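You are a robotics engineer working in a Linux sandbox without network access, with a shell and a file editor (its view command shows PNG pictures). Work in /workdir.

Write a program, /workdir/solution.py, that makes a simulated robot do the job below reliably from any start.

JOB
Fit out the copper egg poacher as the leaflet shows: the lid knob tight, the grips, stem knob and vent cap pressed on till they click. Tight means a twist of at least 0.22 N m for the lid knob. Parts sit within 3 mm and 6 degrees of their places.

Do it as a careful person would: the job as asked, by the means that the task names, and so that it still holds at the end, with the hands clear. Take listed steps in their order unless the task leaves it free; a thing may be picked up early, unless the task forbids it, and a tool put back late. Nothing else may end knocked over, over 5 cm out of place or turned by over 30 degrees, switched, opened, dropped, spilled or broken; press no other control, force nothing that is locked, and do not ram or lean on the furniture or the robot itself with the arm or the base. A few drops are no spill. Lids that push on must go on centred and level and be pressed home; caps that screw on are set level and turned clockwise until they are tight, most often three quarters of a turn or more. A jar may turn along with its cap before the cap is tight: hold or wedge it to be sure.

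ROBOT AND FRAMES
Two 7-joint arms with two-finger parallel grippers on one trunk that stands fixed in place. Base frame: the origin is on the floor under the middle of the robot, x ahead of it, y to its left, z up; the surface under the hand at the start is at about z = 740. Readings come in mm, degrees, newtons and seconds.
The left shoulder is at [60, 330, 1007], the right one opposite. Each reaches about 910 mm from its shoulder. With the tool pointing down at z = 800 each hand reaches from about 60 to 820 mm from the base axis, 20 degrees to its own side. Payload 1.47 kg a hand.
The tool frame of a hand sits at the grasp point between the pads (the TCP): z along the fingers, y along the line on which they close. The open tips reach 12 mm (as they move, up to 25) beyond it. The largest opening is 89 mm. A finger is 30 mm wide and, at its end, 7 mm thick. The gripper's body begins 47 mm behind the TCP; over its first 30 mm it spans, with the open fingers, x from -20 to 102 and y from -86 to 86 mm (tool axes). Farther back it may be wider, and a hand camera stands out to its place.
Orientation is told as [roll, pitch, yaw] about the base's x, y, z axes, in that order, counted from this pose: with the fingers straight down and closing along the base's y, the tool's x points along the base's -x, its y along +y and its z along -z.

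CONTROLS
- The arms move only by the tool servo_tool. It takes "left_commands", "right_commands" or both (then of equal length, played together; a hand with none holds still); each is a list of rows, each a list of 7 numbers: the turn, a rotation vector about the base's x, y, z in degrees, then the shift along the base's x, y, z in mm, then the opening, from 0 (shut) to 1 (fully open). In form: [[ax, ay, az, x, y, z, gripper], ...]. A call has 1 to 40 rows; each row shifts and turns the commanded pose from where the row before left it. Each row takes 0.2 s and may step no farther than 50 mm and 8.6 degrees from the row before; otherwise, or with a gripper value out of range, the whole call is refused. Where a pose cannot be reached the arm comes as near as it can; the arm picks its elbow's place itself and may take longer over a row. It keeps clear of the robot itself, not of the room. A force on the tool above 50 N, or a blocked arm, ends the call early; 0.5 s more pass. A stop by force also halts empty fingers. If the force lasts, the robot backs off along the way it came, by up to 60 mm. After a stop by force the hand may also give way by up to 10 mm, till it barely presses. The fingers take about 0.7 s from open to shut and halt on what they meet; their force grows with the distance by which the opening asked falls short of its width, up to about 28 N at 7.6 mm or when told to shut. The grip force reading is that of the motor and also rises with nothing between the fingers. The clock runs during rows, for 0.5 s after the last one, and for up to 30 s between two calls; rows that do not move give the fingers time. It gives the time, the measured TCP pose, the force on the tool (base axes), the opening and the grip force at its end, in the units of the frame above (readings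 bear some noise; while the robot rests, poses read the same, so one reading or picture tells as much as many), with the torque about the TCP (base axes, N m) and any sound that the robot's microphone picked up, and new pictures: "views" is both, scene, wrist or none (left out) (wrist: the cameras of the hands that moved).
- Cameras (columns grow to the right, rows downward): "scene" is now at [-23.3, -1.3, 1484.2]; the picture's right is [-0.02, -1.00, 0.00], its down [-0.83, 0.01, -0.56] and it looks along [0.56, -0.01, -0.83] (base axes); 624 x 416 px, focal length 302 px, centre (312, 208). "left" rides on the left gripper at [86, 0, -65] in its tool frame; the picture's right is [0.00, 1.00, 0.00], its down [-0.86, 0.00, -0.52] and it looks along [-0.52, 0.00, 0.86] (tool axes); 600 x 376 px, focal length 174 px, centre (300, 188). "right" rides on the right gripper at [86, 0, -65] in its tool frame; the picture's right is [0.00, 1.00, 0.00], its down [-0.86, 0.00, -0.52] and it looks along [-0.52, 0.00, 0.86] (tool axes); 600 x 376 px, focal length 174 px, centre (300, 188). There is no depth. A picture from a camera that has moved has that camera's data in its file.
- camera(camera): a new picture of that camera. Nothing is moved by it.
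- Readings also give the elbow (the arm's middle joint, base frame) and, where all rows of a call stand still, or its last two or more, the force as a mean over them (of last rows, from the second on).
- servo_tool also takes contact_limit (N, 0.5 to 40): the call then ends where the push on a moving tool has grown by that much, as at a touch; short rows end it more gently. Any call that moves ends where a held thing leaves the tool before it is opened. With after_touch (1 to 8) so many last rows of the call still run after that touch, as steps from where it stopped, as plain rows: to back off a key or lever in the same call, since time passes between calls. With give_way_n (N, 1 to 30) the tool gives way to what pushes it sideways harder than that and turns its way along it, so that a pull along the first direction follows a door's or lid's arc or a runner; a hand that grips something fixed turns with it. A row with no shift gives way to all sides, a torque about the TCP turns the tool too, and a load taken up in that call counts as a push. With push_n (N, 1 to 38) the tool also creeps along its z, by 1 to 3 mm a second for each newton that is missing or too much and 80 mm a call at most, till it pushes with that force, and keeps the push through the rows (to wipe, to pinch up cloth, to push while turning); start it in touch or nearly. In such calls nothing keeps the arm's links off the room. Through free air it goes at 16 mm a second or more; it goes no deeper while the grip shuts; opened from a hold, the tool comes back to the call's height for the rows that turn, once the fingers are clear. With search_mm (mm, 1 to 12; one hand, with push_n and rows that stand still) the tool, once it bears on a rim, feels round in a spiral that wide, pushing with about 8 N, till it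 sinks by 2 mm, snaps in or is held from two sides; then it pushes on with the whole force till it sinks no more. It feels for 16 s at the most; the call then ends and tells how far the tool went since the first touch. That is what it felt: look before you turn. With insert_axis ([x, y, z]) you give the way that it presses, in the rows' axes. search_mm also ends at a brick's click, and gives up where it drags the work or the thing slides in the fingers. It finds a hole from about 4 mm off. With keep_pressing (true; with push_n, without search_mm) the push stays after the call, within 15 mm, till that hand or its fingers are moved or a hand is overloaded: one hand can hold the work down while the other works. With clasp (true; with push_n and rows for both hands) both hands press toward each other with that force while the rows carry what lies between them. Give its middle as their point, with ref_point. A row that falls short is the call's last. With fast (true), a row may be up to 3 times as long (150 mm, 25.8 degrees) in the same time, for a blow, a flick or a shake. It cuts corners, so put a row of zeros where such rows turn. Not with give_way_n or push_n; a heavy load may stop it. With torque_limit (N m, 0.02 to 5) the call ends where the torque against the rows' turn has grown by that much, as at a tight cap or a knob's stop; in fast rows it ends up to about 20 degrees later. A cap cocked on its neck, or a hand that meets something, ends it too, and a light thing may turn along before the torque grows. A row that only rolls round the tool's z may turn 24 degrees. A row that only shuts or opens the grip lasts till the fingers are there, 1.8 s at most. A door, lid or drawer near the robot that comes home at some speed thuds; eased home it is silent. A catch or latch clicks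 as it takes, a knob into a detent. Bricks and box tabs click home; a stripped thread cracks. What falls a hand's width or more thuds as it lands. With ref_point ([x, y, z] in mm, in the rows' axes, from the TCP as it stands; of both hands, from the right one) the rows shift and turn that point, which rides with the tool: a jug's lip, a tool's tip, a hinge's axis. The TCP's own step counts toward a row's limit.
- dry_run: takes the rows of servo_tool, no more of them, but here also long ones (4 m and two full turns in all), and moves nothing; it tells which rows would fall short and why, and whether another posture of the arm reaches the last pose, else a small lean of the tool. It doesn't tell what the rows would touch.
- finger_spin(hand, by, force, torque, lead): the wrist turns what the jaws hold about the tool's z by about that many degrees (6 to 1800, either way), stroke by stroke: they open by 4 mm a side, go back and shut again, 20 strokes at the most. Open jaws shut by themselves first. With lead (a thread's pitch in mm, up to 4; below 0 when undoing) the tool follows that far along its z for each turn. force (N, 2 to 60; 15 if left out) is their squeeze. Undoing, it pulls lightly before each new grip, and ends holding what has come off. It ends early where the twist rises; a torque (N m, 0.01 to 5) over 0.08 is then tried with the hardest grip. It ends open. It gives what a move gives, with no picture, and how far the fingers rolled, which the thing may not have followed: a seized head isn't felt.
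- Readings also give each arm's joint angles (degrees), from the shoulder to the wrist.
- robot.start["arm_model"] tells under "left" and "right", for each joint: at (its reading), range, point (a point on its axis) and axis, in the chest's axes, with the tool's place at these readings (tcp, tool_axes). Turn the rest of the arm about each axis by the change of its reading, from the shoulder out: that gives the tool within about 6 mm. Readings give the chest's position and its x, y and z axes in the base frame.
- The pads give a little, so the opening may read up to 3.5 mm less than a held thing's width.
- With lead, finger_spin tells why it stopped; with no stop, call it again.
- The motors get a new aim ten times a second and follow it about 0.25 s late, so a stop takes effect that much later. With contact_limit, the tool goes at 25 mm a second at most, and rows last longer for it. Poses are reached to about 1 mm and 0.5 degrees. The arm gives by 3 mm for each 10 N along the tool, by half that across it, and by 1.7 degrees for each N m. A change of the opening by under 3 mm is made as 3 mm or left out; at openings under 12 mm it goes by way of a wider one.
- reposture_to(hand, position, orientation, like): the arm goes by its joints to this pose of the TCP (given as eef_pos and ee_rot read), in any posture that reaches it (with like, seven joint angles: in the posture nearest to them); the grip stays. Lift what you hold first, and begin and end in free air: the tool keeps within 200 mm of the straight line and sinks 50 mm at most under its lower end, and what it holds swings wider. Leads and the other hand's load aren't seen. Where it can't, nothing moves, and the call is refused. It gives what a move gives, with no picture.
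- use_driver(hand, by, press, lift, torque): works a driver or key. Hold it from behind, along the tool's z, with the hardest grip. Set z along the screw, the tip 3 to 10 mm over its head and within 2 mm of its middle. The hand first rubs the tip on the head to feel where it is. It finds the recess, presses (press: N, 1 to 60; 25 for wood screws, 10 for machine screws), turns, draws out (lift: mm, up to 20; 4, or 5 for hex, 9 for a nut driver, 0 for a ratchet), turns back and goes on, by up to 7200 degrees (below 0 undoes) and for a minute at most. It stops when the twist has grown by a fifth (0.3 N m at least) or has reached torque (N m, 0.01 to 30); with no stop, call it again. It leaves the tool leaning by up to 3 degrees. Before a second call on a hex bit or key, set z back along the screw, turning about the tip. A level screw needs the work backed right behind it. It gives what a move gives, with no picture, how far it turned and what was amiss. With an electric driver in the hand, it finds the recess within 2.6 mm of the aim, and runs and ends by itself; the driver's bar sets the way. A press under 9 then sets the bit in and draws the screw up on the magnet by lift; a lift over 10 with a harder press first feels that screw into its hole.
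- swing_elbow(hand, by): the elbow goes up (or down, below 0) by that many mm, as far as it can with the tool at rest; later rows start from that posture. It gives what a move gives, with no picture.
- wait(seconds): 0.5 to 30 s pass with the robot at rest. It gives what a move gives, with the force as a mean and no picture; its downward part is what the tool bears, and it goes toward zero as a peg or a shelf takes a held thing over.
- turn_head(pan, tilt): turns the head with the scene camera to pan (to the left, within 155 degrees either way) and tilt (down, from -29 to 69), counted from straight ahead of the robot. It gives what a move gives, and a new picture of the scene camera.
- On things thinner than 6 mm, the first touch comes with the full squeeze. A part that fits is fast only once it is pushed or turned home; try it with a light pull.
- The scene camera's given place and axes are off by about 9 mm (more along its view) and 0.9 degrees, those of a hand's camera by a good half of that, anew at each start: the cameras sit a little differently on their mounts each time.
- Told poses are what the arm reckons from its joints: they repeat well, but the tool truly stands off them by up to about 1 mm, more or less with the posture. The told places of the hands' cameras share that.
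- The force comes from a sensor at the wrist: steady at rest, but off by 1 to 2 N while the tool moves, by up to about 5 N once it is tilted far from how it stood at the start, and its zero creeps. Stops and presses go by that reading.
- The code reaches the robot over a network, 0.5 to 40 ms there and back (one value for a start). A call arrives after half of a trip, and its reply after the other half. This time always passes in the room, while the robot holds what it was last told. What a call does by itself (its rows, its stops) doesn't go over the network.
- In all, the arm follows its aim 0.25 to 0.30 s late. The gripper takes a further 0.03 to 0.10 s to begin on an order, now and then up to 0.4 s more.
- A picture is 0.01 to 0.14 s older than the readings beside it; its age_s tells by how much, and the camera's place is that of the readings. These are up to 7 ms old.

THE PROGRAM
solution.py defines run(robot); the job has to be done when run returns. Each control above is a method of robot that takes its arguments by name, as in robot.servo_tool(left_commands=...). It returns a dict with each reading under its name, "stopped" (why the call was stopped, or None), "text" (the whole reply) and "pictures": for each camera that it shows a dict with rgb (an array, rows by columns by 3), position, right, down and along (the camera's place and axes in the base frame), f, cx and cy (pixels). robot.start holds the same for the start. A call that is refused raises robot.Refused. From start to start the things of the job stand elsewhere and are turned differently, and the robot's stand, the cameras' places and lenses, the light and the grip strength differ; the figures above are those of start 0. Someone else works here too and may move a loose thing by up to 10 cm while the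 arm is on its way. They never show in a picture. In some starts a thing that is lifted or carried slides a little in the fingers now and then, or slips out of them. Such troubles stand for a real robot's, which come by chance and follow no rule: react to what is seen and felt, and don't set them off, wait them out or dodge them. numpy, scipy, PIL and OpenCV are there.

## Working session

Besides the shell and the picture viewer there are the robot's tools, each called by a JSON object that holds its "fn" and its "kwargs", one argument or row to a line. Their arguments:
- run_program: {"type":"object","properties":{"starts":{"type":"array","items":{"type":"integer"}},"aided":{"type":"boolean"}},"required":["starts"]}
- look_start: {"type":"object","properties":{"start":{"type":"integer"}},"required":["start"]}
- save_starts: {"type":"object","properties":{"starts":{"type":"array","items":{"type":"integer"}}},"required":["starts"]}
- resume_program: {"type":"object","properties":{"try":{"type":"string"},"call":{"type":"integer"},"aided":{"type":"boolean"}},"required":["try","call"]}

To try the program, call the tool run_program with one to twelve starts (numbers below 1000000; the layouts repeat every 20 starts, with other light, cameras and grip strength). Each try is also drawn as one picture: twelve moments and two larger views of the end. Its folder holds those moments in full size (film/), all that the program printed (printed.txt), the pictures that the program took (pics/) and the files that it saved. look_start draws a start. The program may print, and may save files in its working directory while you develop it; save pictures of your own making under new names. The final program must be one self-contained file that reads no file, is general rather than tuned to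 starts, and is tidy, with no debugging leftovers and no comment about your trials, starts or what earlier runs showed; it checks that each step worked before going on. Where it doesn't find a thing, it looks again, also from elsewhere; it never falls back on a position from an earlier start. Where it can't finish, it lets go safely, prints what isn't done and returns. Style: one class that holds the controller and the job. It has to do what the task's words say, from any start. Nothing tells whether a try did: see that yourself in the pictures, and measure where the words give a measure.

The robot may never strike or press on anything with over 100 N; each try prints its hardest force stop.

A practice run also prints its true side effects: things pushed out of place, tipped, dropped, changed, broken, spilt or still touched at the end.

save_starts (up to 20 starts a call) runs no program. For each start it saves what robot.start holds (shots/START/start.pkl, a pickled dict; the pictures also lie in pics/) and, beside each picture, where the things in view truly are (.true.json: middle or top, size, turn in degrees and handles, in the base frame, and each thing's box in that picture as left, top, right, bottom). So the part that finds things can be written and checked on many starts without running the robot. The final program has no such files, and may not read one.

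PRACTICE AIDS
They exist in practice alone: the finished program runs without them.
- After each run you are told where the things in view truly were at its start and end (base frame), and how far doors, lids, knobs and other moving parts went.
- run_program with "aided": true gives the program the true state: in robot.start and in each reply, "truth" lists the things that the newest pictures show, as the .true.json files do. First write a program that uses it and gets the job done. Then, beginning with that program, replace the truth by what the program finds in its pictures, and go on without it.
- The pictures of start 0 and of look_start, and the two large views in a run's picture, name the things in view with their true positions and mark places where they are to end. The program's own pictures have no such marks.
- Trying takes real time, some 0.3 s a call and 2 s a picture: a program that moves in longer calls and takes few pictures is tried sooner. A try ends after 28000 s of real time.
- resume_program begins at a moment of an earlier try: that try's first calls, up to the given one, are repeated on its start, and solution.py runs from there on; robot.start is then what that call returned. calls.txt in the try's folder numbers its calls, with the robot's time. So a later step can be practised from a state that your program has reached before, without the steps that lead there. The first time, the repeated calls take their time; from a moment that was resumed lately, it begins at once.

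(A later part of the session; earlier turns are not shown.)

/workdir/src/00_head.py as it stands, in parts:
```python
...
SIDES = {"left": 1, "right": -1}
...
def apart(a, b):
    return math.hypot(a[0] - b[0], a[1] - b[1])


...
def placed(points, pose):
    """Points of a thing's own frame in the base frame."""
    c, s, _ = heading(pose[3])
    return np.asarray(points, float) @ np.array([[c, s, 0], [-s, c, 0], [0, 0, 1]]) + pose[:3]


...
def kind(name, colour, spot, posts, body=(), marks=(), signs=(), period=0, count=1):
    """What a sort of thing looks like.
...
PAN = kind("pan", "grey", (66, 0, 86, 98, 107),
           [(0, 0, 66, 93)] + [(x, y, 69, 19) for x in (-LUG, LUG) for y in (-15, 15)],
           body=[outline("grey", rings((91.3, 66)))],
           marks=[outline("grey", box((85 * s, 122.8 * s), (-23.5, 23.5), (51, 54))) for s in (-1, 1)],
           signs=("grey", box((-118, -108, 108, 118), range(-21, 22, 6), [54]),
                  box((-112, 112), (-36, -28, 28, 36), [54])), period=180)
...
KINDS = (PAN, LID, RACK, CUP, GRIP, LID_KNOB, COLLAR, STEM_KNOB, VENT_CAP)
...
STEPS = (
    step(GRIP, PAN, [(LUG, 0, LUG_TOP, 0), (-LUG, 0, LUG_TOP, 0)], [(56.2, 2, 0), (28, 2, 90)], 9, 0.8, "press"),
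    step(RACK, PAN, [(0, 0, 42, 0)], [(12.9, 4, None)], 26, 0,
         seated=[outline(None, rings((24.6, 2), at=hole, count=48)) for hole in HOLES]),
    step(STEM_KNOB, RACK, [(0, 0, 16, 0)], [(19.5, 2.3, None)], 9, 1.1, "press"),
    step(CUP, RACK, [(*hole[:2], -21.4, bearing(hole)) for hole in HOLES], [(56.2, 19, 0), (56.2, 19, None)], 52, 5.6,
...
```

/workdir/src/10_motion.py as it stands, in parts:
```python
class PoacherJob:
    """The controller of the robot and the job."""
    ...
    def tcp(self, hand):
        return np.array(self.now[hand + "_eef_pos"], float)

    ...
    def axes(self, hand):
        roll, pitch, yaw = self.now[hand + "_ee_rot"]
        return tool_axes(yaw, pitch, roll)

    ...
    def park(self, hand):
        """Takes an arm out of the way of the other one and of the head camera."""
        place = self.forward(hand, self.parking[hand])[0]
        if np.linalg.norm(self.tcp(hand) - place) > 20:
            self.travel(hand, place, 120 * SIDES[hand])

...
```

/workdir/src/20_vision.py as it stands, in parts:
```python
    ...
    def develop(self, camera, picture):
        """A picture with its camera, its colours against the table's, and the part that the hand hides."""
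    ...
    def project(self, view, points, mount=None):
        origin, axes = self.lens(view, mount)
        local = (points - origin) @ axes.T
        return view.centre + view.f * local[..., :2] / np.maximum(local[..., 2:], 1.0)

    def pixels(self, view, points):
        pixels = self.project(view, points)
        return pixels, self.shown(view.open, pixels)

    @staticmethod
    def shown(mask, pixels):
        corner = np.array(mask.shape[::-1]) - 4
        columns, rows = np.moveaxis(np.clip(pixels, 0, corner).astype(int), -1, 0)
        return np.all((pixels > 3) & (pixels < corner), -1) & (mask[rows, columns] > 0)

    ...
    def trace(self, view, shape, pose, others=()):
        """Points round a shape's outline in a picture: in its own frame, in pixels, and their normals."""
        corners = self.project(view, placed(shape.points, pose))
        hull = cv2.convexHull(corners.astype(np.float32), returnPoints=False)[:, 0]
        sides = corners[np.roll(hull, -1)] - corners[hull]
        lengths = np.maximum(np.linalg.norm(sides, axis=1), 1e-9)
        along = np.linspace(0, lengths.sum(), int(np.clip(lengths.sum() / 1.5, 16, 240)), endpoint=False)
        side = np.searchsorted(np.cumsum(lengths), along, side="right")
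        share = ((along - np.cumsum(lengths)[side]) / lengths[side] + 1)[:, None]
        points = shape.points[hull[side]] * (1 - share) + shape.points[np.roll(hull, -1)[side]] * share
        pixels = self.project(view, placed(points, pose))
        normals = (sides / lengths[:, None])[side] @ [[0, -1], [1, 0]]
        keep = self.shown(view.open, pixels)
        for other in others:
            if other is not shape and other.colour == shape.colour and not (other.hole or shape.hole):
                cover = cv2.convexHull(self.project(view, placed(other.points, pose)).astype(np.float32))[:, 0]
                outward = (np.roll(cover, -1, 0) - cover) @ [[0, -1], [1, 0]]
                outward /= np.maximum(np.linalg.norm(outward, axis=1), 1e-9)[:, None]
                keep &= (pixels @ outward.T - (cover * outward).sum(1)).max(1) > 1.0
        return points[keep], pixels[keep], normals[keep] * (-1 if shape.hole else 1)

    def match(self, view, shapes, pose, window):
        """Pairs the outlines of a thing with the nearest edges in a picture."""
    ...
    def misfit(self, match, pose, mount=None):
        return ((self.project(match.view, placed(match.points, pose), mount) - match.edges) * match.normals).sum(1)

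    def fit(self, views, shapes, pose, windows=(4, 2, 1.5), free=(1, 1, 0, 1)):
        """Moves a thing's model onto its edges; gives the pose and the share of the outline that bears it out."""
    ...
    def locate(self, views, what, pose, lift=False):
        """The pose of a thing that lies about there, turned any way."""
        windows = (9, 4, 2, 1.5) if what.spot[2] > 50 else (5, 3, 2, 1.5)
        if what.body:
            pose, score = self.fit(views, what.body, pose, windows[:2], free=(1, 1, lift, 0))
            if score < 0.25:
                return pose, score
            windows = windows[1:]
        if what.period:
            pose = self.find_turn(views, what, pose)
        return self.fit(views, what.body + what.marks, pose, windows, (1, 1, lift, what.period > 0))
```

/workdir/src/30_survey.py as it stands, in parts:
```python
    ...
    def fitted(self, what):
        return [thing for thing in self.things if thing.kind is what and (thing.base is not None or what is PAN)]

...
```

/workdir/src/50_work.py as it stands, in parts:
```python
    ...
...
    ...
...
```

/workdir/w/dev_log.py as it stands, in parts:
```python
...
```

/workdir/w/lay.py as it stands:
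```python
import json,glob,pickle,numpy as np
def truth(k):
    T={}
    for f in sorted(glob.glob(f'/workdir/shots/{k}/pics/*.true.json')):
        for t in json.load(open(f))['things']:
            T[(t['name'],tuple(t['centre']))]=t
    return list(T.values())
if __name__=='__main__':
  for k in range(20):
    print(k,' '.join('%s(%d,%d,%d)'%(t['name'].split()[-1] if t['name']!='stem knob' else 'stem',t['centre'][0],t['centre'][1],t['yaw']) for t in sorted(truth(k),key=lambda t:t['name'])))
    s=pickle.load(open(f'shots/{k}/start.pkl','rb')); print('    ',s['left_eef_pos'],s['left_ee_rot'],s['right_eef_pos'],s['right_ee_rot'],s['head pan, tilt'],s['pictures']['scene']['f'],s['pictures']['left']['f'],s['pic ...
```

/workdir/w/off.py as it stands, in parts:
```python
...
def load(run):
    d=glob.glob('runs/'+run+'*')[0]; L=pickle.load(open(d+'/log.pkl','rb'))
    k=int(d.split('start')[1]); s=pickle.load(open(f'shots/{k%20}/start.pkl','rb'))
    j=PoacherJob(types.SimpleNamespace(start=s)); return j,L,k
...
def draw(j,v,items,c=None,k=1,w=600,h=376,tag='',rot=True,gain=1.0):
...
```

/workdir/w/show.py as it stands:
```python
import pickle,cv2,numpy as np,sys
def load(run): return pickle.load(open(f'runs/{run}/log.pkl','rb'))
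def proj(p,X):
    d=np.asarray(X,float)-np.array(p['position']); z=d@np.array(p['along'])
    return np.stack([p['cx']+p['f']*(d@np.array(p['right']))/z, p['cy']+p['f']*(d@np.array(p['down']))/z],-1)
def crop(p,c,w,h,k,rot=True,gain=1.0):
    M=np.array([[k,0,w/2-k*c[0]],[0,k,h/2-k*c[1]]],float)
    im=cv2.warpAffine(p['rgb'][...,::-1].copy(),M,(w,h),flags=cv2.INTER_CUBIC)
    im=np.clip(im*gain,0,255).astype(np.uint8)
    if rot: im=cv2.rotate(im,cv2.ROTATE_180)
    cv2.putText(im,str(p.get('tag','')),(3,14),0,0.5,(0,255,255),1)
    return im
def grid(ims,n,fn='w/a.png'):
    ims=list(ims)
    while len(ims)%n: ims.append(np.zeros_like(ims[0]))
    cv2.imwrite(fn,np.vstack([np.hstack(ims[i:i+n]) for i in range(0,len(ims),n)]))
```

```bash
        missed, confirmed = [], []
        for thing in self.loose() + [anchor] * (anchor is not None):
            showing = self.in_sight(views, thing)
            if showing:
                pose, score = self.fit(showing, thing.shapes, thing.pose)
                (confirmed if score > 0.45 else missed).append(thing)
                if score > 0.45 and len(showing) > 1 and thing is not anchor:
                    thing.pose = pose
        if not without([anchor], *missed):
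            level = anchor.pose[2]
            for new in self.gather([seen for view in views for seen in self.detect(view, [anchor.kind], level=level)]):
                pose, score = self.locate([seen.view for seen in new.sightings], anchor.kind, new.pose)
                if score > 0.5:
                    self.relocate_poacher(pose)
                    break
        known = without(self.things, *without(missed, anchor))
        for new in self.gather([seen for view in views for seen in self.detect(view, known=known)], known):
            new.pose, score = self.locate([seen.view for seen in new.sightings], new.kind, new.pose)
            if score < (0.5 if len(new.sightings) > 1 else 0.7):
                continue
            if sum(thing.kind is new.kind for thing in self.things) == new.kind.count:
                doubtful = without(self.loose(new.kind), *confirmed)
                if not doubtful or len(new.sightings) == 1 and len(without(doubtful, *missed)) == len(doubtful):
                    continue
                gone = min(doubtful, key=lambda thing: apart(thing.pose, new.pose) + 200 * len(without([thing], *missed)))
                self.things = without(self.things, gone)
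            new.sightings = []
            self.things.append(new)
            confirmed.append(new)
        return missed

    def tour(self, hand, middle):
        """Pictures of a hand's half of the table and of its middle, from all sides."""
        side, shoulder, views = SIDES[hand], self.arms[hand].point[0], []
        for offset, height, turns in (((-70, 290 * side), 1000, (-135, -45, 45, 135)), ((-30, 0), 930, (120, 0, -120))):
            azimuth = bearing(middle + offset - shoulder[:2])
            place = shoulder + np.clip(apart(middle + offset, shoulder), 300, 640) * heading(azimuth)
            for turn in turns:
                self.travel(hand, np.r_[place[:2], height], azimuth + 180 + side * turn)
                views.append(self.snap(hand))
        return views

    def survey(self):
        """Looks over the whole table with all cameras, and calibrates those that aren't yet."""
        for hand in SIDES:
            self.park(hand)
        scene = self.snap("scene")
        self.find_table(scene)
        self.find_leaflet(scene)
        sightings = self.detect(scene)
        middle = next((seen.pose[:2] for seen in sightings if seen.kind is PAN), self.table.centre - [80, 0])
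        for hand in SIDES:
            self.set_opening(hand, FULL_OPEN)
            views = self.tour(hand, middle)
            self.park(hand)
            if not self.mounts[hand].any():
                things = self.gather([seen for view in views for seen in self.detect(view) if seen.score > 0.65])
                things = [thing for thing in things if len(thing.sightings) > 1]
                if not things:
                    raise RuntimeError(f"the {hand} hand's camera shows nothing of the poacher")
                self.calibrate(hand, things, things_move=True)
            self.things = without(self.things, *without(self.review(views), self.anchor()))
        if not self.mounts["scene"].any():
            for thing in self.things:
                thing.sightings = [seen for seen in sightings if seen.kind is thing.kind and seen.score > 0.65
                                   and apart(seen.pose, thing.pose) < 50][:1]
            self.calibrate("scene", [thing for thing in self.things if thing.sightings], things_move=False)
            self.find_table(scene)
            self.find_leaflet(scene)

    def look(self, hand, thing, last_yaw=0.0, at=None):
        """Two pictures of a thing, or of a point at it, from sides as nearly opposite as can be."""
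        target = np.r_[(thing.pose if at is None else at)[:2], thing.pose[2] + thing.kind.posts[:, 2].max()]
        shoulder, load = self.arms[hand].point[0], self.held[hand]
        ahead, above = (0, 75) if load is None else (18, load.outline[:, 2].max() + 30)
        best = None
        for height in target[2] + above + np.arange(0, 121, 20):
            stands = []
            for turn in range(0, 360, 30):
                yaw = last_yaw + turn
                place = target + ahead * heading(yaw)
                place = shoulder + np.clip(apart(place, shoulder), NEAREST, FARTHEST) * heading(bearing(place - shoulder))
                place[2] = height
                ray = (target - place + 86 * heading(yaw)) / (height + 65 - target[2])
                joints = self.posture(hand, place, yaw, roll_limit=170)
                if (joints is not None and -0.05 < ray @ heading(yaw) < 0.8 and abs(ray @ heading(yaw + 90)) < 0.8
                        and self.clearance(hand, joints) > 14):
                    stands.append(Record(place=place, yaw=yaw, ray=ray, detour=abs(wrap(turn))))
            for first in stands:
                for second in without(stands, first):
                    merit = min(np.linalg.norm(first.ray - second.ray), 1.5) - second.detour / 600 - height / 400
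                    if best is None or merit > best[0]:
                        best = merit, first, second
            if len(stands) > 8:
                break
        if best is None:
            raise RuntimeError(f"the {hand} hand can't get a look at the {thing.kind.name}")
        views = []
        for stand in best[1:]:
            self.travel(hand, stand.place, stand.yaw)
            views.append(self.snap(hand))
        return views

'''
open('src/30_survey.py','w').write(s)
E
cat > src/40_plan.py <<'E'
    # ------------------------------------------------------------------ planning

    def within_reach(self, hand, points):
        distance = np.linalg.norm(np.asarray(points)[..., :2] - self.arms[hand].point[0][:2], axis=-1)
        return (distance > NEAREST) & (distance < FARTHEST)

    def grasp(self, hand, thing, hold, yaw, pitch=0.0, pose=None):
        """A way to take hold of a thing, or None if the hand can't get there."""
        pose = thing.pose if pose is None else pose
        width, tips, turn = hold
        lean = abs(math.sin(math.radians(pitch)))
        pad = [-7 * np.sign(pitch), 0, fingertip(width)]
        place = pose[:3] + (tips + 8 * lean) * UP - tool_axes(yaw, pitch) @ pad
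        over = place + (thing.kind.posts[:, 2].max() - tips + 12 + 15 * lean) * UP
        joints = self.posture(hand, place, yaw, pitch)
        if joints is None or self.posture(hand, over, yaw, pitch) is None:
            return None
        if (place + tool_axes(yaw, pitch) @ [102, 0, -47])[2] < TABLE + 15:
            return None
        skip = [thing] + (self.assembly() if thing.base is not None else [])
        for opening in (width + 14, width + 7):
            gap = self.clearance(hand, joints, opening, skip)
            if gap > 3:
                return Record(hand=hand, thing=thing, width=width, turn=turn, yaw=yaw, pitch=pitch, place=place,
                              over=over, opening=opening, hold=hold,
                              cost=-min(gap, 20) - opening + width + abs(pitch) + abs(joints[6]) / 60
                              + apart(place, self.arms[hand].point[0]) / 50)
        return None

    def grasps(self, hand, thing, holds, pitches=(0.0,), pose=None):
        """All ways for a hand to take hold of a thing, the best first."""
        pose = thing.pose if pose is None else pose
        if apart(pose, self.arms[hand].point[0]) > 900:
            return []
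        found = [self.grasp(hand, thing, hold, yaw, pitch, pose) for hold in holds for pitch in pitches
                 for yaw in (range(0, 360, 30) if hold[2] is None else pose[3] + hold[2] + np.array([0, 180]))]
        return sorted((grasp for grasp in found if grasp is not None), key=lambda grasp: grasp.cost)

    def open_places(self, task):
        """The places of a step that are still empty, in the frame of their base."""
        if task.kind is LID:
            pan = self.fitted(PAN)[0].pose
            return [max(task.places, key=lambda place: heading(pan[3] + place[3]) @ [-1, -1, 0])]
        return [place for place in task.places if all(apart(place, part.local) > 20 for part in self.fitted(task.kind))]

    def setting(self, hand, task, place, turn):
        """The cost and yaw of the best way to fit a part that is held with this turn against the hand."""
        base = self.fitted(task.base)[0]
        goal, (width, tips, _) = within(base.pose, place), task.holds[0]
        seat = goal[:3] + (tips + fingertip(width)) * UP
        azimuth = bearing(goal[:3] - self.arms[hand].point[0])
        if task.fixing == "screw":
            yaws = [azimuth - 25]
        else:
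            yaws = goal[3] - turn * (task.kind.period > 0) + np.arange(0, 360, task.kind.period or 30)
        skip = [thing for thing in self.assembly() if task.kind is not VENT_CAP or thing.kind is not LID_KNOB]
        options = []
        for yaw in yaws:
            joints = self.posture(hand, seat, yaw)
            if joints is not None and self.posture(hand, seat + (task.entry + 12) * UP, yaw) is not None:
                gap = self.clearance(hand, joints, width + 8, skip + [part.thing for part in self.held.values() if part])
                if gap > 3:
                    options.append((-min(gap, 20) + abs(joints[6]) / 60 + apart(seat, self.arms[hand].point[0]) / 50, yaw))
        return min(options, default=None)

    def plan(self, task, things, hands=SIDES, pose=None):
        """The best way to take one of these parts straight to a place, or None."""
        plans = []
        for thing in things:
            for hand in hands:
                for grasp in self.grasps(hand, thing, task.holds[:1], pose=pose)[:6]:
                    for place in self.open_places(task):
                        option = self.setting(hand, task, place, (thing.pose if pose is None else pose)[3] - grasp.yaw)
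                        if option is not None:
                            plans.append(Record(grasp=grasp, place=place, cost=grasp.cost + option[0]))
        return min(plans, key=lambda plan: plan.cost, default=None)

    def free_spots(self, thing, near, keep_out=None):
        """Places on the table with room for a part and for the fingers, the nearest first."""
        radius = thing.kind.spot[3]
        spots = box(range(200, 760, 15), range(-520, 521, 15), [TABLE])
        spots = spots[self.on_table(spots, radius + 25)]
        gaps = self.room(spots, [thing]) - radius
        if keep_out is not None:
            reserved = np.linalg.norm(spots[:, None, :2] - keep_out[:, :2], axis=2) - keep_out[:, 3]
            gaps = np.minimum(gaps, reserved.min(1) - radius)
        cost = np.linalg.norm(spots[:, :2] - near[:2], axis=1) - 6 * np.minimum(gaps, 45)
        return spots[gaps > 6][np.argsort(cost[gaps > 6])]

    def landing(self, grasp, turn, near, keep_out=None, onward=True):
        """A free spot to set down a part held in this way, from where it can be fitted."""
        thing, task = grasp.thing, STEP_OF[grasp.thing.kind.name]
        spots = self.free_spots(thing, near, keep_out)
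        handy = self.within_reach(grasp.hand, spots)
        if onward:
            goals = [within(self.fitted(task.base)[0].pose, place) for place in self.open_places(task)]
            handy &= np.any([self.within_reach(hand, spots) & self.within_reach(hand, goals).any() for hand in SIDES], 0)
        tried = []
        for spot in spots[handy]:
            if len(tried) == 12:
                break
            if any(apart(spot, other) < 40 for other in tried):
                continue
            tried.append(spot)
            for yaw in grasp.yaw + np.array([0, 45, -45, 90, -90, 135, -135, 180]):
                pose = np.r_[spot, yaw + turn]
                there = self.grasp(grasp.hand, thing, grasp.hold, yaw, grasp.pitch, pose)
                if there is not None and (not onward or self.plan(task, [thing], pose=pose) is not None):
                    there.pose = pose
                    return there
        return None

    def plan_shift(self, things, hands=SIDES, keep_out=None):
        """A way to shift one of these parts to a better spot: a grasp and a landing, or None."""
        for pitches in ((0,), (-12, 12), (-24, 24), (-34, 34)):
            grasps = [grasp for thing in things for hand in hands
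                      for grasp in self.grasps(hand, thing, STEP_OF[thing.kind.name].holds, pitches)]
            for grasp in sorted(grasps, key=lambda grasp: grasp.cost)[:4]:
                pose = grasp.thing.pose
                landing = self.landing(grasp, pose[3] - grasp.yaw, pose, keep_out, onward=keep_out is None)
                if landing is not None:
                    return grasp, landing
        return None

    def handy(self, pan):
        """Whether both hands reach the middle of a pan that stands there, and one or the other all of it."""
        places = placed([(LUG, 0, 0), (-LUG, 0, 0), (VENT, 0, 0), (-VENT, 0, 0), *HOLES], pan)
        return (all(self.within_reach(hand, pan) for hand in SIDES)
                and np.any([self.within_reach(hand, places) for hand in SIDES], 0).all())

    def plan_slide(self):
        """The easiest way to slide the pan within reach by a lug, with the parts that are in its way."""
        pan, options = self.fitted(PAN)[0], []
        loose = self.loose()
        for change in np.c_[box(range(-260, 161, 20), range(-200, 201, 20), [0]).repeat(5, 0),
                            np.tile([0, 45, -45, 90, -90], 22 * 21)]:
            goal = pan.pose + change
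            if not (all(self.handy(goal + [dx, 0, 0, 0]) for dx in (-15, 15)) and self.on_table(goal, 140)):
                continue
            poses = pan.pose + np.linspace(0, 1, 9)[:, None] * change
            swept = np.vstack([np.c_[placed(PAN.posts[:, :3], pose), PAN.posts[:, 3]] for pose in poses])
            if (self.room(swept[:, :3] * [1, 1, 0] + (TABLE + 50) * UP, self.things) - swept[:, 3]).min() < 0:
                continue
            in_way = [thing for thing in loose if (np.linalg.norm(swept[:, :2] - thing.pose[:2], axis=1)
                                                   - swept[:, 3]).min() < thing.kind.spot[3] + 6]
            options.append(Record(poses=poses, swept=swept, in_way=in_way,
                                  cost=math.hypot(*change[:2]) + abs(change[3]) / 2 + 120 * len(in_way)))
        for option in sorted(options, key=lambda option: option.cost)[:40]:
            for hand in SIDES:
                for lug in STEP_OF[GRIP.name].places:
                    gripped = all(apart(lug, place) > 1 for place in self.open_places(STEP_OF[GRIP.name]))
                    width, tips = (56.2, LUG_TOP + 2) if gripped else (47.0, LUG_TOP - 10)
                    for turn in (0, 180):
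                        local = np.array([lug[0] * 1.03, 0, tips + fingertip(width), turn])
                        path = [within(pose, local) for pose in option.poses]
                        postures = [self.posture(hand, pose[:3], pose[3]) for pose in path]
                        if (all(joints is not None for joints in postures)
                                and np.ptp([joints[6] for joints in postures]) < 160
                                and all(self.clearance(hand, joints, width + 14, self.assembly() + option.in_way) > 4
                                        for joints in postures)):
                            return Record(hand=hand, width=width, local=local, **vars(option))
        return None

E
cat > src/50_work.py <<'E'
    # ---------------------------------------------------------- taking and leaving

    def examine(self, grasp):
        """Measures a part from close by, just before it is taken."""
        hand, thing = grasp.hand, grasp.thing
        self.make_way_for(hand)
        self.set_opening(hand, grasp.opening)
        views = self.look(hand, thing, grasp.yaw)
        before = thing.pose
        pose, score = self.locate(views, thing.kind, before)
        if score > 0.5:
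            thing.pose = pose
        self.review(views)
        if score <= 0.5:
            self.things = without(self.things, thing)
        if score <= 0.5 or apart(pose, before) > 12:
            raise RuntimeError(f"the {thing.kind.name} isn't where it was")
        if thing.kind is CUP and grasp.turn is not None and abs(wrap(pose[3] - grasp.yaw, 180)) > 25:
            raise RuntimeError("the egg cup's tab isn't where it was")
        thing.pose = pose

    def close_on(self, hand, name, width, place, over, yaw, pitch=0.0):
        """Lowers the open fingers round something and shuts them."""
        opening = self.opening[hand]
        self.travel(hand, over, yaw, pitch)
        if not self.feel_to(hand, place):
            self.set_opening(hand, 0.0)
            if abs(self.width(hand) - width) < 3:
                return
            self.set_opening(hand, opening)
        self.servo(hand, (over[2] - self.tcp(hand)[2]) * UP)
        raise RuntimeError(f"the {hand} hand missed the {name}")

    def take(self, grasp):
        hand, thing = grasp.hand, grasp.thing
        self.set_opening(hand, grasp.opening)
        self.close_on(hand, thing.kind.name, grasp.width, grasp.place, grasp.over, grasp.yaw, grasp.pitch)
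        axes = tool_axes(grasp.yaw, grasp.pitch)
        offset = (thing.pose[:3] - self.tcp(hand)) @ axes * [1, 0, 1]
        turn = thing.pose[3] - self.yaw(hand)
        if thing.kind is GRIP:
            turn -= wrap(turn, 90)
        points = np.vstack([rings((radius, 0), (radius, top), at=(x, y), count=24) for x, y, top, radius in thing.kind.posts])
        self.held[hand] = Record(thing=thing, grasp=grasp, width=self.width(hand), offset=offset, turn=turn,
                                 outline=offset + placed(points, [0, 0, 0, grasp.yaw + turn]) @ axes)
        thing.base = None
        self.servo(hand, (30 + thing.pose[2] - TABLE) * UP)

    def let_go(self, hand, pose, spread=12.0):
        """Takes the push off a part, opens the fingers and draws them clear of it."""
        load = self.held[hand]
        if self.push(hand) > 5:
            self.servo(hand, 0.25 * self.push(hand) * UP)
        self.held[hand] = None
        load.thing.pose = pose
        self.set_opening(hand, load.width + spread)
        tops = [thing.pose[2] + thing.kind.posts[:, 2].max() for thing in self.things if apart(thing.pose, pose) < 100]
        self.servo(hand, (max(tops) + 40 - self.tcp(hand)[2]) * UP)

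    def set_down(self, landing):
        hand = landing.hand
        place = landing.pose[:3] - tool_axes(landing.yaw, landing.pitch) @ self.held[hand].offset
        self.travel(hand, place + 20 * UP, landing.yaw, landing.pitch)
        self.feel_to(hand, place - 1.5 * UP)
        self.let_go(hand, landing.pose, landing.opening - landing.width)

    def shift(self, things, keep_out=None):
        """Moves one of these parts to a spot where it is easier to take, or out of the way."""
        plan = self.plan_shift(things, keep_out=keep_out)
        if plan is not None:
            self.examine(plan[0])
            plan = self.plan_shift([plan[0].thing], [plan[0].hand], keep_out)
        if plan is None:
            raise RuntimeError(f"no hand can get hold of the {things[0].kind.name}")
        self.take(plan[0])
        self.set_down(plan[1])

    # --------------------------------------------------------------- the poacher

    def sight_poacher(self, views):
        """Measures where the poacher stands; it has to be about where it was."""
        anchor = self.anchor()
        pose, score = self.fit(views, anchor.shapes, anchor.pose, (7, 3, 1.5, 1.5))
        if score < 0.45:
            raise RuntimeError("the poacher isn't where it was")
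        self.relocate_poacher(pose)

    def find_poacher(self, hand=None):
        """Looks at the poacher with an empty hand, and for it if it has moved."""
        hand = hand or min(SIDES, key=lambda hand: apart(self.anchor().pose, self.arms[hand].point[0]))
        self.make_way_for(hand)
        for wider in (False, True):
            views = self.look(hand, self.anchor(), self.fitted(PAN)[0].pose[3] + 90)
            if without([self.anchor()], *self.review(views)):
                return self.sight_poacher(views)
            if wider:
                self.survey()
        raise RuntimeError("the poacher isn't where it was")

    def bring_pan_near(self):
        """Slides the pan by a lug if the hands can't work on it where it stands."""
        for _ in range(8):
            plan = None if self.handy(self.fitted(PAN)[0].pose) else self.plan_slide()
            if plan is None:
                return
            if plan.in_way:
                self.shift(plan.in_way, keep_out=plan.swept)
                continue
            hand, pan = plan.hand, self.fitted(PAN)[0]
            self.set_opening(hand, plan.width + 14)
            self.find_poacher(hand)
            if apart(pan.pose, plan.poses[0]) > 6:
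                continue
            start = within(pan.pose, plan.local)
            self.close_on(hand, "pan", plan.width, start[:3], start[:3] + 40 * UP, start[3])
            path = [within(pose + pan.pose - plan.poses[0], plan.local) for pose in plan.poses]
            for move in np.diff(path, axis=0):
                if self.servo(hand, move[:3], move[3], stride=5, contact_limit=20):
                    break
            self.relocate(pan, within(np.r_[self.tcp(hand)[:2], start[2], self.yaw(hand)],
                                      relative(plan.local, np.zeros(4))))
            self.set_opening(hand, plan.width + 14)
            self.servo(hand, 45 * UP)
            self.find_poacher(hand)

    # ------------------------------------------------------------------- fitting

    def lower_in(self, hand, task, seat, yaw):
        """Lowers a part onto its place; where it lands on an edge, it tries a little to each side."""
        nudges = [np.zeros(3)] + [radius * heading(yaw + angle) for radius in (0.9, 1.8)
                                  for angle in (0, 180, 90, 270, 45, 225, 135, 315)]
        above = seat + (task.entry + 4) * UP
        for nudge in nudges:
            self.travel(hand, above + nudge, yaw)
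            self.feel_to(hand, seat + nudge + (task.rest - 2) * UP)
            if self.tcp(hand)[2] < seat[2] + task.rest + 1.7:
                return
            self.servo(hand, (above[2] + 8 - self.tcp(hand)[2]) * UP)
        raise RuntimeError(f"the {task.kind.name} doesn't go in")

    def press_home(self, hand):
        """Pushes harder and harder until a click is heard."""
        for force in range(11, 30, 3):
            self.servo(hand, rest=3, push_n=force)
            if self.heard_click():
                return True
        return False

    def grip_anew(self, hand, yaw):
        """Opens the fingers round the knob, turns the hand back and shuts them again; gives the twist read when free."""
        load, place = self.held[hand], self.tcp(hand)
        self.held[hand] = None
        self.opening[hand] = load.width + 12
        self.servo(hand, 0.3 * max(self.push(hand), 0) * UP, rest=2)
        self.swing(hand, self.posture(hand, place, yaw, roll_limit=172))
        free = self.twist(hand)
        self.set_opening(hand, 0.0)
        self.held[hand] = load
        return free

    def screw_home(self, hand, seat, yaw):
        """Turns the knob down its thread stroke by stroke, then tightens it by feel."""
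        for _ in range(9):
            stopped = self.servo(hand, turn=-310, push_n=10, torque_limit=0.08)
            free = self.grip_anew(hand, yaw)
            if stopped and self.tcp(hand)[2] < seat[2] + 1.2:
                break
        for count in range(40):
            self.servo(hand, turn=-3, rest=2, push_n=15 + count // 4)
            if self.twist(hand) - free > TIGHT:
                self.servo(hand, rest=2, push_n=15 + count // 4)
                if self.twist(hand) - free > TIGHT - 0.03:
                    self.servo(hand, turn=2)
                    return True
        return False

    def fit_part(self, task):
        """Takes one part of a step to its place and fixes it there."""
        if not self.loose(task.kind):
            self.survey()
            if not self.loose(task.kind):
                raise RuntimeError(f"no {task.kind.name} is to be seen")
        self.bring_pan_near()
        if self.plan(task, self.loose(task.kind)) is None:
            self.shift(self.loose(task.kind))
        plan = self.plan(task, self.loose(task.kind))
        if plan is not None:
            self.examine(plan.grasp)
            plan = self.plan(task, [plan.grasp.thing], [plan.grasp.hand])
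        if plan is None:
            raise RuntimeError(f"the {task.kind.name} is hard to get at")
        hand, part, base = plan.grasp.hand, plan.grasp.thing, self.fitted(task.base)[0]
        self.take(plan.grasp)
        load = self.held[hand]
        option = self.setting(hand, task, plan.place, load.turn)
        if option is None:
            raise RuntimeError(f"the {task.kind.name} can't be brought to its place")
        views = self.look(hand, self.anchor(), option[1], at=within(base.pose, plan.place))
        self.sight_poacher(views)
        if task.kind is STEM_KNOB:
            self.measure(views, base, lift=False)
        goal = within(base.pose, plan.place)
        yaw = option[1] + (wrap(goal[3] - load.turn - option[1], task.kind.period) if task.kind.period else 0)
        seat = goal[:3] - tool_axes(yaw) @ load.offset
        self.lower_in(hand, task, seat, yaw)
        fixed = True
        if task.fixing == "press":
            fixed = self.press_home(hand)
        elif task.fixing == "screw":
            fixed = self.screw_home(hand, seat, yaw)
        part.base, part.local, part.shapes = base, plan.place, task.seated
        self.let_go(hand, goal, spread=6 if task.kind is CUP else 12)
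        if task.kind is GRIP:
            base.shapes = PAN.body + [outline("black", placed(GRIP_SHAPE, grip.local)) for grip in self.fitted(GRIP)] + [
                mark for mark in PAN.marks if all(mark.points[0, 0] * grip.local[0] < 0 for grip in self.fitted(GRIP))]
        if task.kind is LID:
            part.shapes = task.seated
        views = self.look(hand, self.anchor(), yaw, at=goal)
        self.sight_poacher(views)
        self.measure(views, part, lift=True)
        if not fixed:
            print("not fixed")

    def measure(self, views, part, lift):
        """Measures how a fitted part sits on its base."""
        pose, score = self.fit(views, part.shapes, part.pose, (4, 2, 1.5), (1, 1, lift, part.kind.period > 0))
        if score > 0.5 and part.kind is RACK:
            part.local = relative(part.base.pose, np.r_[pose[:2], part.pose[2:3], pose[3]])
            self.relocate(part, within(part.base.pose, part.local))
        return pose, score

    # ------------------------------------------------------------------- the job

    def recover(self):
        """Sets down whatever a hand still holds, and looks where the poacher is."""
        for hand, load in self.held.items():
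            if load is not None:
                landing = self.landing(load.grasp, load.turn, load.thing.pose, onward=False)
                if landing is None:
                    raise RuntimeError(f"there is no room to set down the {load.thing.kind.name}")
                self.set_down(landing)
        if self.anchor() is not None:
            self.find_poacher()

    def work(self):
        self.survey()
        for task in STEPS:
            setbacks = 0
            while len(self.fitted(task.kind)) < task.kind.count:
                try:
                    self.fit_part(task)
                except (RuntimeError, self.robot.Refused) as trouble:
                    print(f"setback: {trouble}")
                    setbacks += 1
                    if setbacks > 4:
                        raise
                    self.recover()
        for hand in SIDES:
            self.park(hand)


def run(robot):
    PoacherJob(robot).work()
E
cat > w/dev_log.py <<'E'


import pickle, traceback, time as _time
np.set_printoptions(suppress=True, precision=2, linewidth=200)
_LOG = []
def _strip(x):
    return Record(kind=x.kind.name, pose=x.pose.copy(), fitted=x.base is not None)
def _wrap(name, after):
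    f = getattr(PoacherJob, name)
    def g(self, *a, **k):
        r = f(self, *a, **k); after(self, r, *a, **k); return r
    setattr(PoacherJob, name, g)
def _snap(j, v, cam):
    h = j.held.get(cam)
    _LOG.append(dict(cam=cam, f=v.f, axes=v.axes, origin=v.origin, centre=v.centre, mounts=dict(j.mounts), things=[_strip(t) for t in j.things], leaflet=j.leaflet, table=j.table,
        held=None if h is None else dict(kind=h.thing.kind.name, offset=h.offset, turn=h.turn, outline=h.outline, width=h.width), truth=j.last_truth,
        state={k: x for k, x in j.now.items() if k not in ('pictures', 'arm_model', 'truth')}))
def _say(j, *a): print('%5.0f #%d' % (j.now['t'], len(_LOG)), *a, flush=True)
def _st(j, h): return '%s y%.1f F%s T%.2f w%.1f' % (j.tcp(h), j.yaw(h), np.array(j.now[h + '_wrist_force']), j.twist(h), j.width(h))
_wrap('snap', _snap)
_wrap('survey', lambda j, r: _say(j, 'survey', ' '.join('%s(%.0f,%.0f,%.0f)' % (t.kind.name.split()[0], *t.pose[[0, 1, 3]]) for t in j.things), 'leaflet', j.leaflet))
_wrap('take', lambda j, r, g: _say(j, 'took', g.thing.kind.name, g.hand, g.thing.pose, 'yaw %.0f pitch %.0f' % (g.yaw, g.pitch), 'off', j.held[g.hand].offset, 'w', j.held[g.hand].width))
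_wrap('set_down', lambda j, r, l: _say(j, 'set down', l.pose))
_wrap('lower_in', lambda j, r, h, task, seat, yaw: _say(j, '  in', j.tcp(h) - seat, 'F', np.array(j.now[h + '_wrist_force'])))
_wrap('press_home', lambda j, r, h: _say(j, '  pressed', r, _st(j, h)))
_wrap('screw_home', lambda j, r, h, *a: _say(j, '  screwed', r, _st(j, h)))
_wrap('grip_anew', lambda j, r, h, *a: _say(j, '    regrip', r, _st(j, h)))
_wrap('measure', lambda j, r, v, p, lift: _say(j, '  sits', p.kind.name, relative(p.base.pose, r[0]), '%.2f' % r[1]))
_fit = PoacherJob.fit
def _fit2(self, *a, **k):
    self.last_fit = _fit(self, *a, **k); return self.last_fit
PoacherJob.fit = _fit2
_sp = PoacherJob.sight_poacher
def _sp2(j, views):
    p = j.anchor().pose.copy()
    try: _sp(j, views)
    finally: _say(j, '  poacher', j.last_fit[0], 'd', j.last_fit[0] - p, '%.2f' % j.last_fit[1])
PoacherJob.sight_poacher = _sp2
_note = PoacherJob.note
def _note2(j, h, reply, aim=None):
    heard = [l for l in reply['text'].splitlines() if l.startswith('heard') and 'snap' not in l]
    if heard or reply['stopped'] and not any(w in reply['stopped'] for w in ('contact', 'touch', 'torque', 'twist')):
        _say(j, '    !', reply['stopped'], heard, reply[h + '_eef_pos'])
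    return _note(j, h, reply, aim)
PoacherJob.note = _note2
def _snap2(self, camera):
    o = self.robot.camera(camera=camera); self.last_truth = o.get('truth')
    v = self.develop(camera, o['pictures'][camera]); _snap(self, v, camera); return v
PoacherJob.snap = _snap2
_run = run
def run(robot):
    t0 = _time.process_time()
    try: _run(robot)
    except Exception: print(traceback.format_exc()[-1500:])
    print('cpu %.0f' % (_time.process_time() - t0))
    pickle.dump(_LOG, open('log.pkl', 'wb'))
E
cat > w/mk.sh <<'E'
#!/bin/bash
cd /workdir; cat src/[0-9]*.py w/dev_log.py "$@" > solution.py; python3 -m py_compile solution.py && echo built
E
chmod +x w/mk.sh; w/mk.sh; python3 -m pyflakes solution.py 2>&1 | head
```

```text
built
python3.13: No module named pyflakes
```

{"fn": "run_program", "kwargs": {
  "starts": [0],
  "aided": true
}}

```text
start 0: the program ran to its end; ended at 93 s after 48 calls; force stops 0; side effects: none; picture: runs/019_start0/film.png
truly, at the start (base frame, mm): copper pan middle [486.0, -44.0, 773.0], turned -90.0 degrees; cup rack middle [617.0, 385.0, 752.0], turned 114.0 degrees; egg cup middle [386.0, 163.0, 761.0], turned 164.0 degrees; egg cup middle [457.0, 321.0, 761.0], turned -9.0 degrees; egg cup middle [347.0, 315.0, 761.0], turned -47.0 degrees; egg cup middle [548.0, 138.0, 761.0], turned -40.0 degrees; copper lid middle [522.0, -398.0, 762.0], turned -100.0 degrees; brass knob collar middle [522.0, -232.0, 744.0], turned -102.0 degrees; side grip middle [297.0, -28.0, 747.0], turned -169.0 degrees; side grip middle [341.0, -160.0, 747.0], turned 143.0 degrees; stem knob middle [366.0, -5.0, 747.0], turned -38.0 degrees; lid knob middle [357.0, -334.0, 753.0], turned -94.0 degrees; vent cap middle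 [451.0, -214.0, 747.0], turned 8.0 degrees; leaflet middle [720.0, -20.0, 873.0], turned -94.0 degrees
truly, at the end (base frame, mm): copper pan middle [486.0, -44.0, 773.0], turned -90.0 degrees; cup rack middle [617.0, 385.0, 752.0], turned 114.0 degrees; egg cup middle [386.0, 163.0, 761.0], turned 164.0 degrees; egg cup middle [457.0, 321.0, 761.0], turned -9.0 degrees; egg cup middle [347.0, 315.0, 761.0], turned -47.0 degrees; egg cup middle [548.0, 138.0, 761.0], turned -40.0 degrees; copper lid middle [522.0, -398.0, 762.0], turned -100.0 degrees; brass knob collar middle [522.0, -232.0, 744.0], turned -102.0 degrees; side grip middle [423.0, -150.0, 747.0], turned 4.0 degrees; side grip middle [341.0, -160.0, 747.0], turned 143.0 degrees; stem knob middle [366.0, -5.0, 747.0], turned -38.0 degrees; lid knob middle [357.0, -334.0, 753.0], turned -94.0 degrees; vent cap middle [451.0, -214.0, 747.0], turned 8.0 degrees; leaflet middle [720.0, -20.0, 873.0], turned -94.0 degrees
   55 #15 survey egg(386,162,167) vent(452,-215,0) side(298,-30,11) egg(348,315,312) egg(457,321,350) rack(618,385,24) egg(549,137,321) pan(487,-44,90) collar(523,-233,1) side(343,-160,143) lid(523,-398,0) lid(358,-334,0) leaflet [628.74 -13.41 740.    -4.49]
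   79 #17 took side grip right [297.52 -27.85 740.    11.73] yaw 12 pitch 0 off [ 0.22  0.   24.8 ] w 56.0
   91 #19   poacher [485.97 -44.1  740.    90.61] d [-0.86 -0.27  0.    0.17] 0.42
setback: the poacher isn't where it was
   91 #19     ! stopped (right hand): the held thing left the tool; the commanded pose is now the measured one [] [355.6, -77.3, 855.6]
ght_poacher(views)
    ~~~~~~~~~~~~~~~~~~^^^^^^^
  File "solution.py", line 1347, in _sp2
    try: _sp(j, views)
         ~~~^^^^^^^^^^
  File "solution.py", line 1133, in sight_poacher
    raise RuntimeError("the poacher isn't where it was")
RuntimeError: the poacher isn't where it was

During handling of the above exception, another exception occurred:

Traceback (most recent call last):
  File "solution.py", line 1364, in run
    try: _run(robot)
         ~~~~^^^^^^^
  File "solution.py", line 1311, in run
    PoacherJob(robot).work()
    ~~~~~~~~~~~~~~~~~~~~~~^^
  File "solution.py", line 1305, in work
    self.recover()
    ~~~~~~~~~~~~^^
  File "solution.py", line 1289, in recover
    self.set_down(landing)
    ~~~~~~~~~~~~~^^^^^^^^^
  File "solution.py", line 1322, in g
    r = f(self, *a, **k); after(self, r, *a, **k); return r
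  File "solution.py", line 1111, in set_down
    self.travel(hand, place + 20 * UP, landing.yaw, landing.pitch)
    ~~~~~~~~~~~^^^^^^^^^^^^^^^^^^^^^^^^^^^^^^^^^^^^^^^^^^^^^^^^^^^
  File "solution.py", line 417, in travel
    self.swing(hand, joints)
    ~~~~~~~~~~^^^^^^^^^^^^^^
  File "solution.py", line 374, in swing
    if self.note(hand, reply, tcp):
       ~~~~~~~~~^^^^^^^^^^^^^^^^^^
  File "solution.py", line 1355, in _note2
    return _note(j, h, reply, aim)
  File "solution.py", line 347, in note
    raise RuntimeError(f"the {load.thing.kind.name} slipped out of the {hand} hand")
RuntimeError: the side grip slipped out of the right hand

cpu 18
```

```bash
cd /workdir; wc -l src/*; tail -14 runs/019_start0/calls.txt; ls runs/019_start0/pics | tail -8
```

```text
  202 src/00_head.py
  228 src/10_motion.py
  177 src/20_vision.py
  278 src/30_survey.py
  163 src/40_plan.py
  263 src/50_work.py
 1311 total
35 65.6 s reposture_to
36 65.7 s camera
37 70.0 s reposture_to
38 70.0 s camera
39 71.4 s reposture_to
40 76.8 s servo_tool
41 78.3 s servo_tool
42 79.2 s servo_tool
43 80.7 s reposture_to
44 86.4 s reposture_to
45 86.4 s camera
46 90.8 s reposture_to
47 90.8 s camera
48 93.0 s reposture_to
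045_right.json
045_right.png
048_right.json
048_right.png
057_right.json
057_right.png
059_right.json
059_right.png
```

View /workdir/runs/019_start0/film.png

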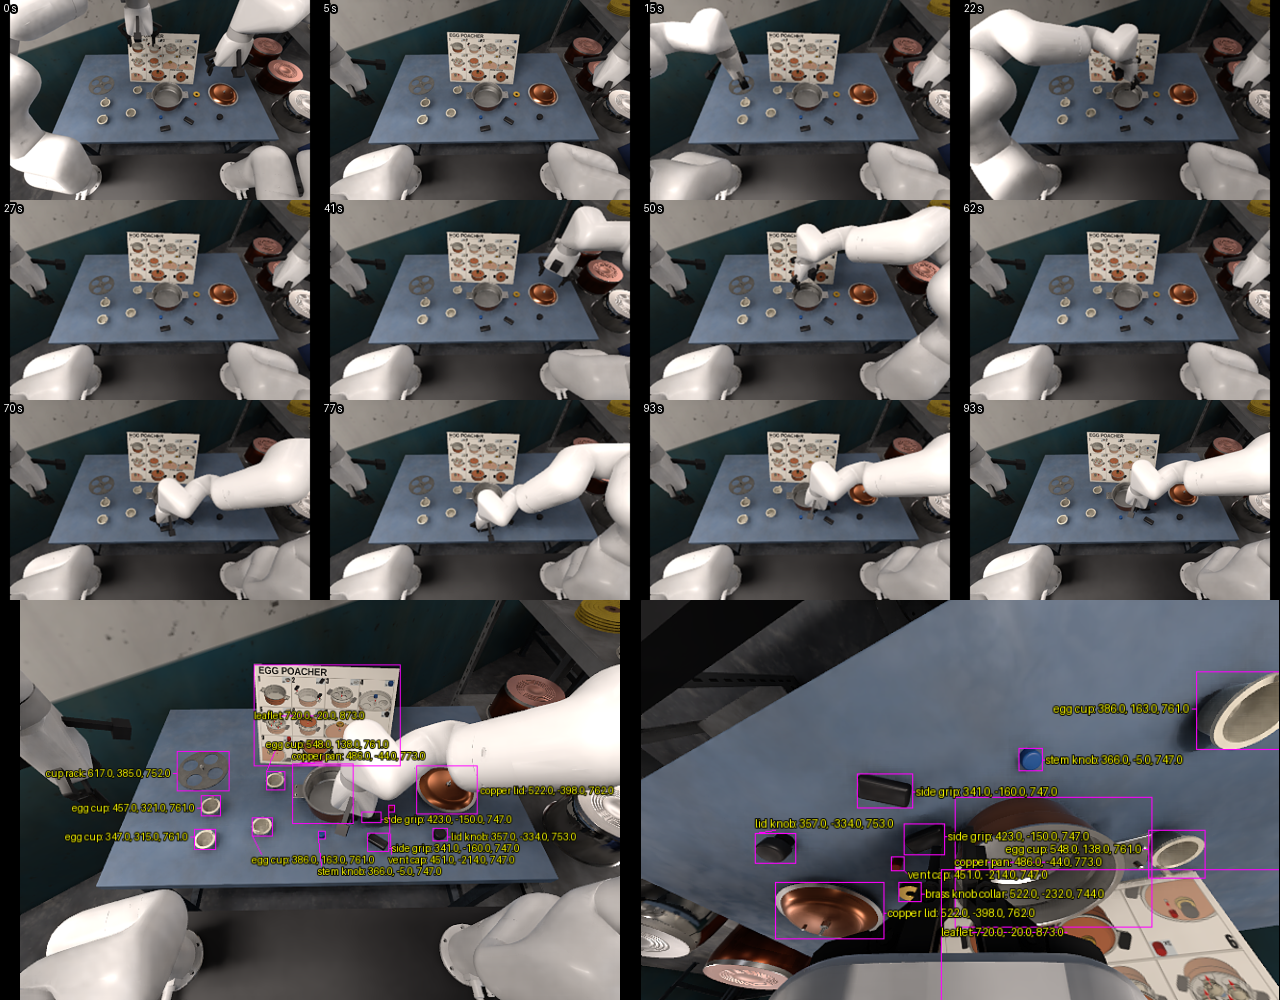

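```bash
cd /workdir; export OMP_NUM_THREADS=1 OPENBLAS_NUM_THREADS=1; cat >> w/off.py <<'E'
KIND={k.name:k for k in KINDS}
def load2(run):
    d=sorted(glob.glob('runs/'+run+'*'))[-1]; L=pickle.load(open(d+'/log.pkl','rb'))
    k=int(d.split('start')[1]); s=pickle.load(open(f'shots/{k%20}/start.pkl','rb'))
    F=[f for f in sorted(glob.glob(d+'/pics/*.png'),key=lambda f:int(os.path.basename(f).split('_')[0])) if not os.path.basename(f).startswith('000')]
    assert len(F)>=len(L),(len(F),len(L))
    for p,f in zip(L,F): p['file']=f; assert p['cam'] in f
    return PoacherJob(types.SimpleNamespace(start=s)),L
def view(j,p):
    j.now=p['state']; j.mounts=p['mounts']; j.table=p['table']; j.leaflet=p['leaflet']
    j.held={h:None for h in SIDES}
    if p['held']: j.held[p['cam']]=Record(**p['held'])
    pic=dict(rgb=cv2.imread(p['file'])[...,::-1],right=p['axes'][0],down=p['axes'][1],along=p['axes'][2],f=p['f'],position=p['origin'],cx=p['centre'][0]+.5,cy=p['centre'][1]+.5)
    return j.develop(p['cam'],pic)
def thing(p,name,fitted=None): return [t for t in p['things'] if t.kind==name and fitted in (None,t.fitted)]
def over(j,v,shapes,pose,c=None,k=1.3,w=780,h=490,tag='',win=2,gain=1.0):
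    c=v.centre if c is None else j.project(v,np.array(c[:3],float))
    a=draw(j,v,[],c,k,w,h,'',rot=False,gain=gain)
    for s in shapes:
        for q in (j.trace(v,s,pose,shapes)[1]-c)*k+[w/2,h/2]: cv2.circle(a,tuple(int(round(x)) for x in q),1,(0,255,0),-1)
    m=j.match(v,shapes,pose,win); r=j.misfit(m,pose)
    for q,e in zip((m.edges-c)*k+[w/2,h/2],r):
        if abs(e)>0.8: cv2.circle(a,tuple(int(round(x)) for x in q),1,(0,0,255),-1)
    a=cv2.rotate(a,cv2.ROTATE_180); cv2.putText(a,tag,(3,14),0,0.5,(0,255,255),1); return a
E
cat > w/t2.py <<'E'
exec(open('w/off.py').read())
j,L=load2('019'); V=[view(j,p) for p in L[17:19]]
sh=PAN.body+PAN.marks; pose,sc=j.fit(V,sh,thing(L[17],'pan')[0].pose,(7,3,1.5,1.5)); print(pose,sc)
for p in L[17:19]: print(p['state']['right_eef_pos'],p['state']['right_ee_rot'],p['state']['right_grip_width'],[t for t in p['truth'] if 'grip' in t['name']][0])
grid([over(j,v,sh,pose) for v in V],2)
E
python3 w/t2.py
```

```text
[485.97 -44.1  740.    90.61] 0.4246987951807229
[487.9, -137.1, 863.6] [0.0, -0.1, 90.5] 56.0 {'name': 'side grip', 'centre': [488.0, -137.0, 846.0], 'size': [28.0, 56.0, 15.0], 'yaw': -90.0, 'tilt': 0, 'foot_top_z': [839.0, 854.0]}
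[487.6, -172.9, 863.7] [0.1, 0.0, -89.7] 56.0 {'name': 'side grip', 'centre': [487.0, -173.0, 844.0], 'size': [28.0, 56.0, 15.0], 'yaw': 90.0, 'tilt': 0, 'foot_top_z': [837.0, 852.0]}
```

View /workdir/w/a.png

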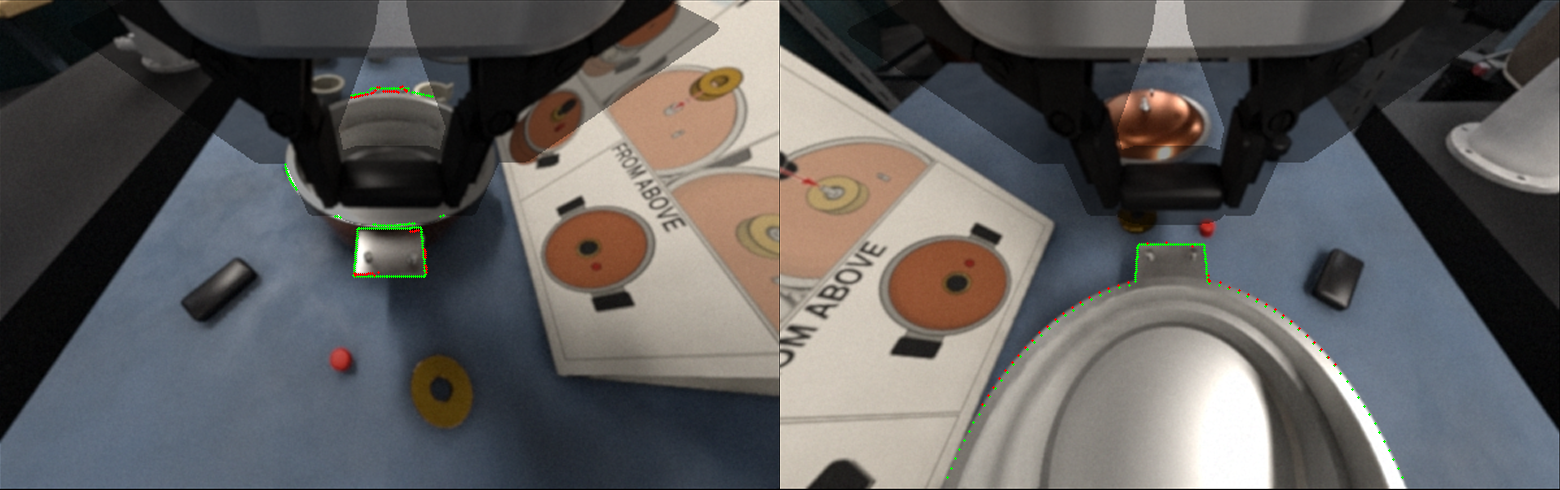

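```bash
cd /workdir; python3 - <<'E'
s=open('src/20_vision.py').read()
s=s.replace('''        pixels = self.project(view, placed(points, pose))
        normals = (sides / lengths[:, None])[side] @ [[0, -1], [1, 0]]
        keep = self.shown(view.open, pixels)
''','''        pixels, keep = self.pixels(view, placed(points, pose))
        normals = (sides / lengths[:, None])[side] @ [[0, -1], [1, 0]]
''')
s=s.replace('''        pixels = self.project(view, points)
        return pixels, self.shown(view.open, pixels)
''','''        """Where points fall in a picture, and which of them it shows, at not too flat an angle."""
        pixels, rays = self.project(view, points), view.origin - points
        return pixels, self.shown(view.open, pixels) & (rays[..., 2] > 0.48 * np.linalg.norm(rays, axis=-1))
''')
open('src/20_vision.py','w').write(s)
s=open('src/50_work.py').read()
s=s.replace('''        if score < 0.45:
            raise RuntimeError("the poacher''','''        if score < 0.25:
            raise RuntimeError("the poacher''')
a=s.index('        for task in STEPS:\n'); b=s.index('        for hand in SIDES:\n            self.park(hand)\n\n\ndef run')
s=s[:a]+'''        for task in STEPS:
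            setbacks, troubled = 0, False
            while len(self.fitted(task.kind)) < task.kind.count:
                try:
                    if troubled:
                        self.recover()
                    self.fit_part(task)
                    troubled = False
                except (RuntimeError, self.robot.Refused) as trouble:
                    print(f"setback: {trouble}")
                    setbacks, troubled = setbacks + 1, True
                    if setbacks > 4:
                        raise
'''+s[b:]
open('src/50_work.py','w').write(s)
s=open('w/dev_log.py').read()
s=s.replace("traceback.format_exc()[-1500:]","traceback.format_exc(limit=-3)[-700:]")
s=s.replace("""    v = self.develop(camera, o['pictures'][camera]); _snap(self, v, camera); return v""","""    v = self.develop(camera, o['pictures'][camera]); _snap(self, v, camera)
    h = self.held.get(camera)
    if h is not None and self.last_truth:
        c = [t for t in self.last_truth if h.thing.kind.name in t['name'] and apart(t['centre'], self.tcp(camera)) < 15 and t['foot_top_z'][0] > self.tcp(camera)[2] - 70]
        if c:
            t = c[-1]; d = (np.r_[t['centre'][:2], t['foot_top_z'][0]] - self.tcp(camera)) @ self.axes(camera) - h.offset
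            if np.abs(d).max() > 1.3 or t['tilt']: _say(self, '    slid', d, 'tilt', t['tilt'])
    return v""")
open('w/dev_log.py','w').write(s)
E
w/mk.sh
```

```text
built
```

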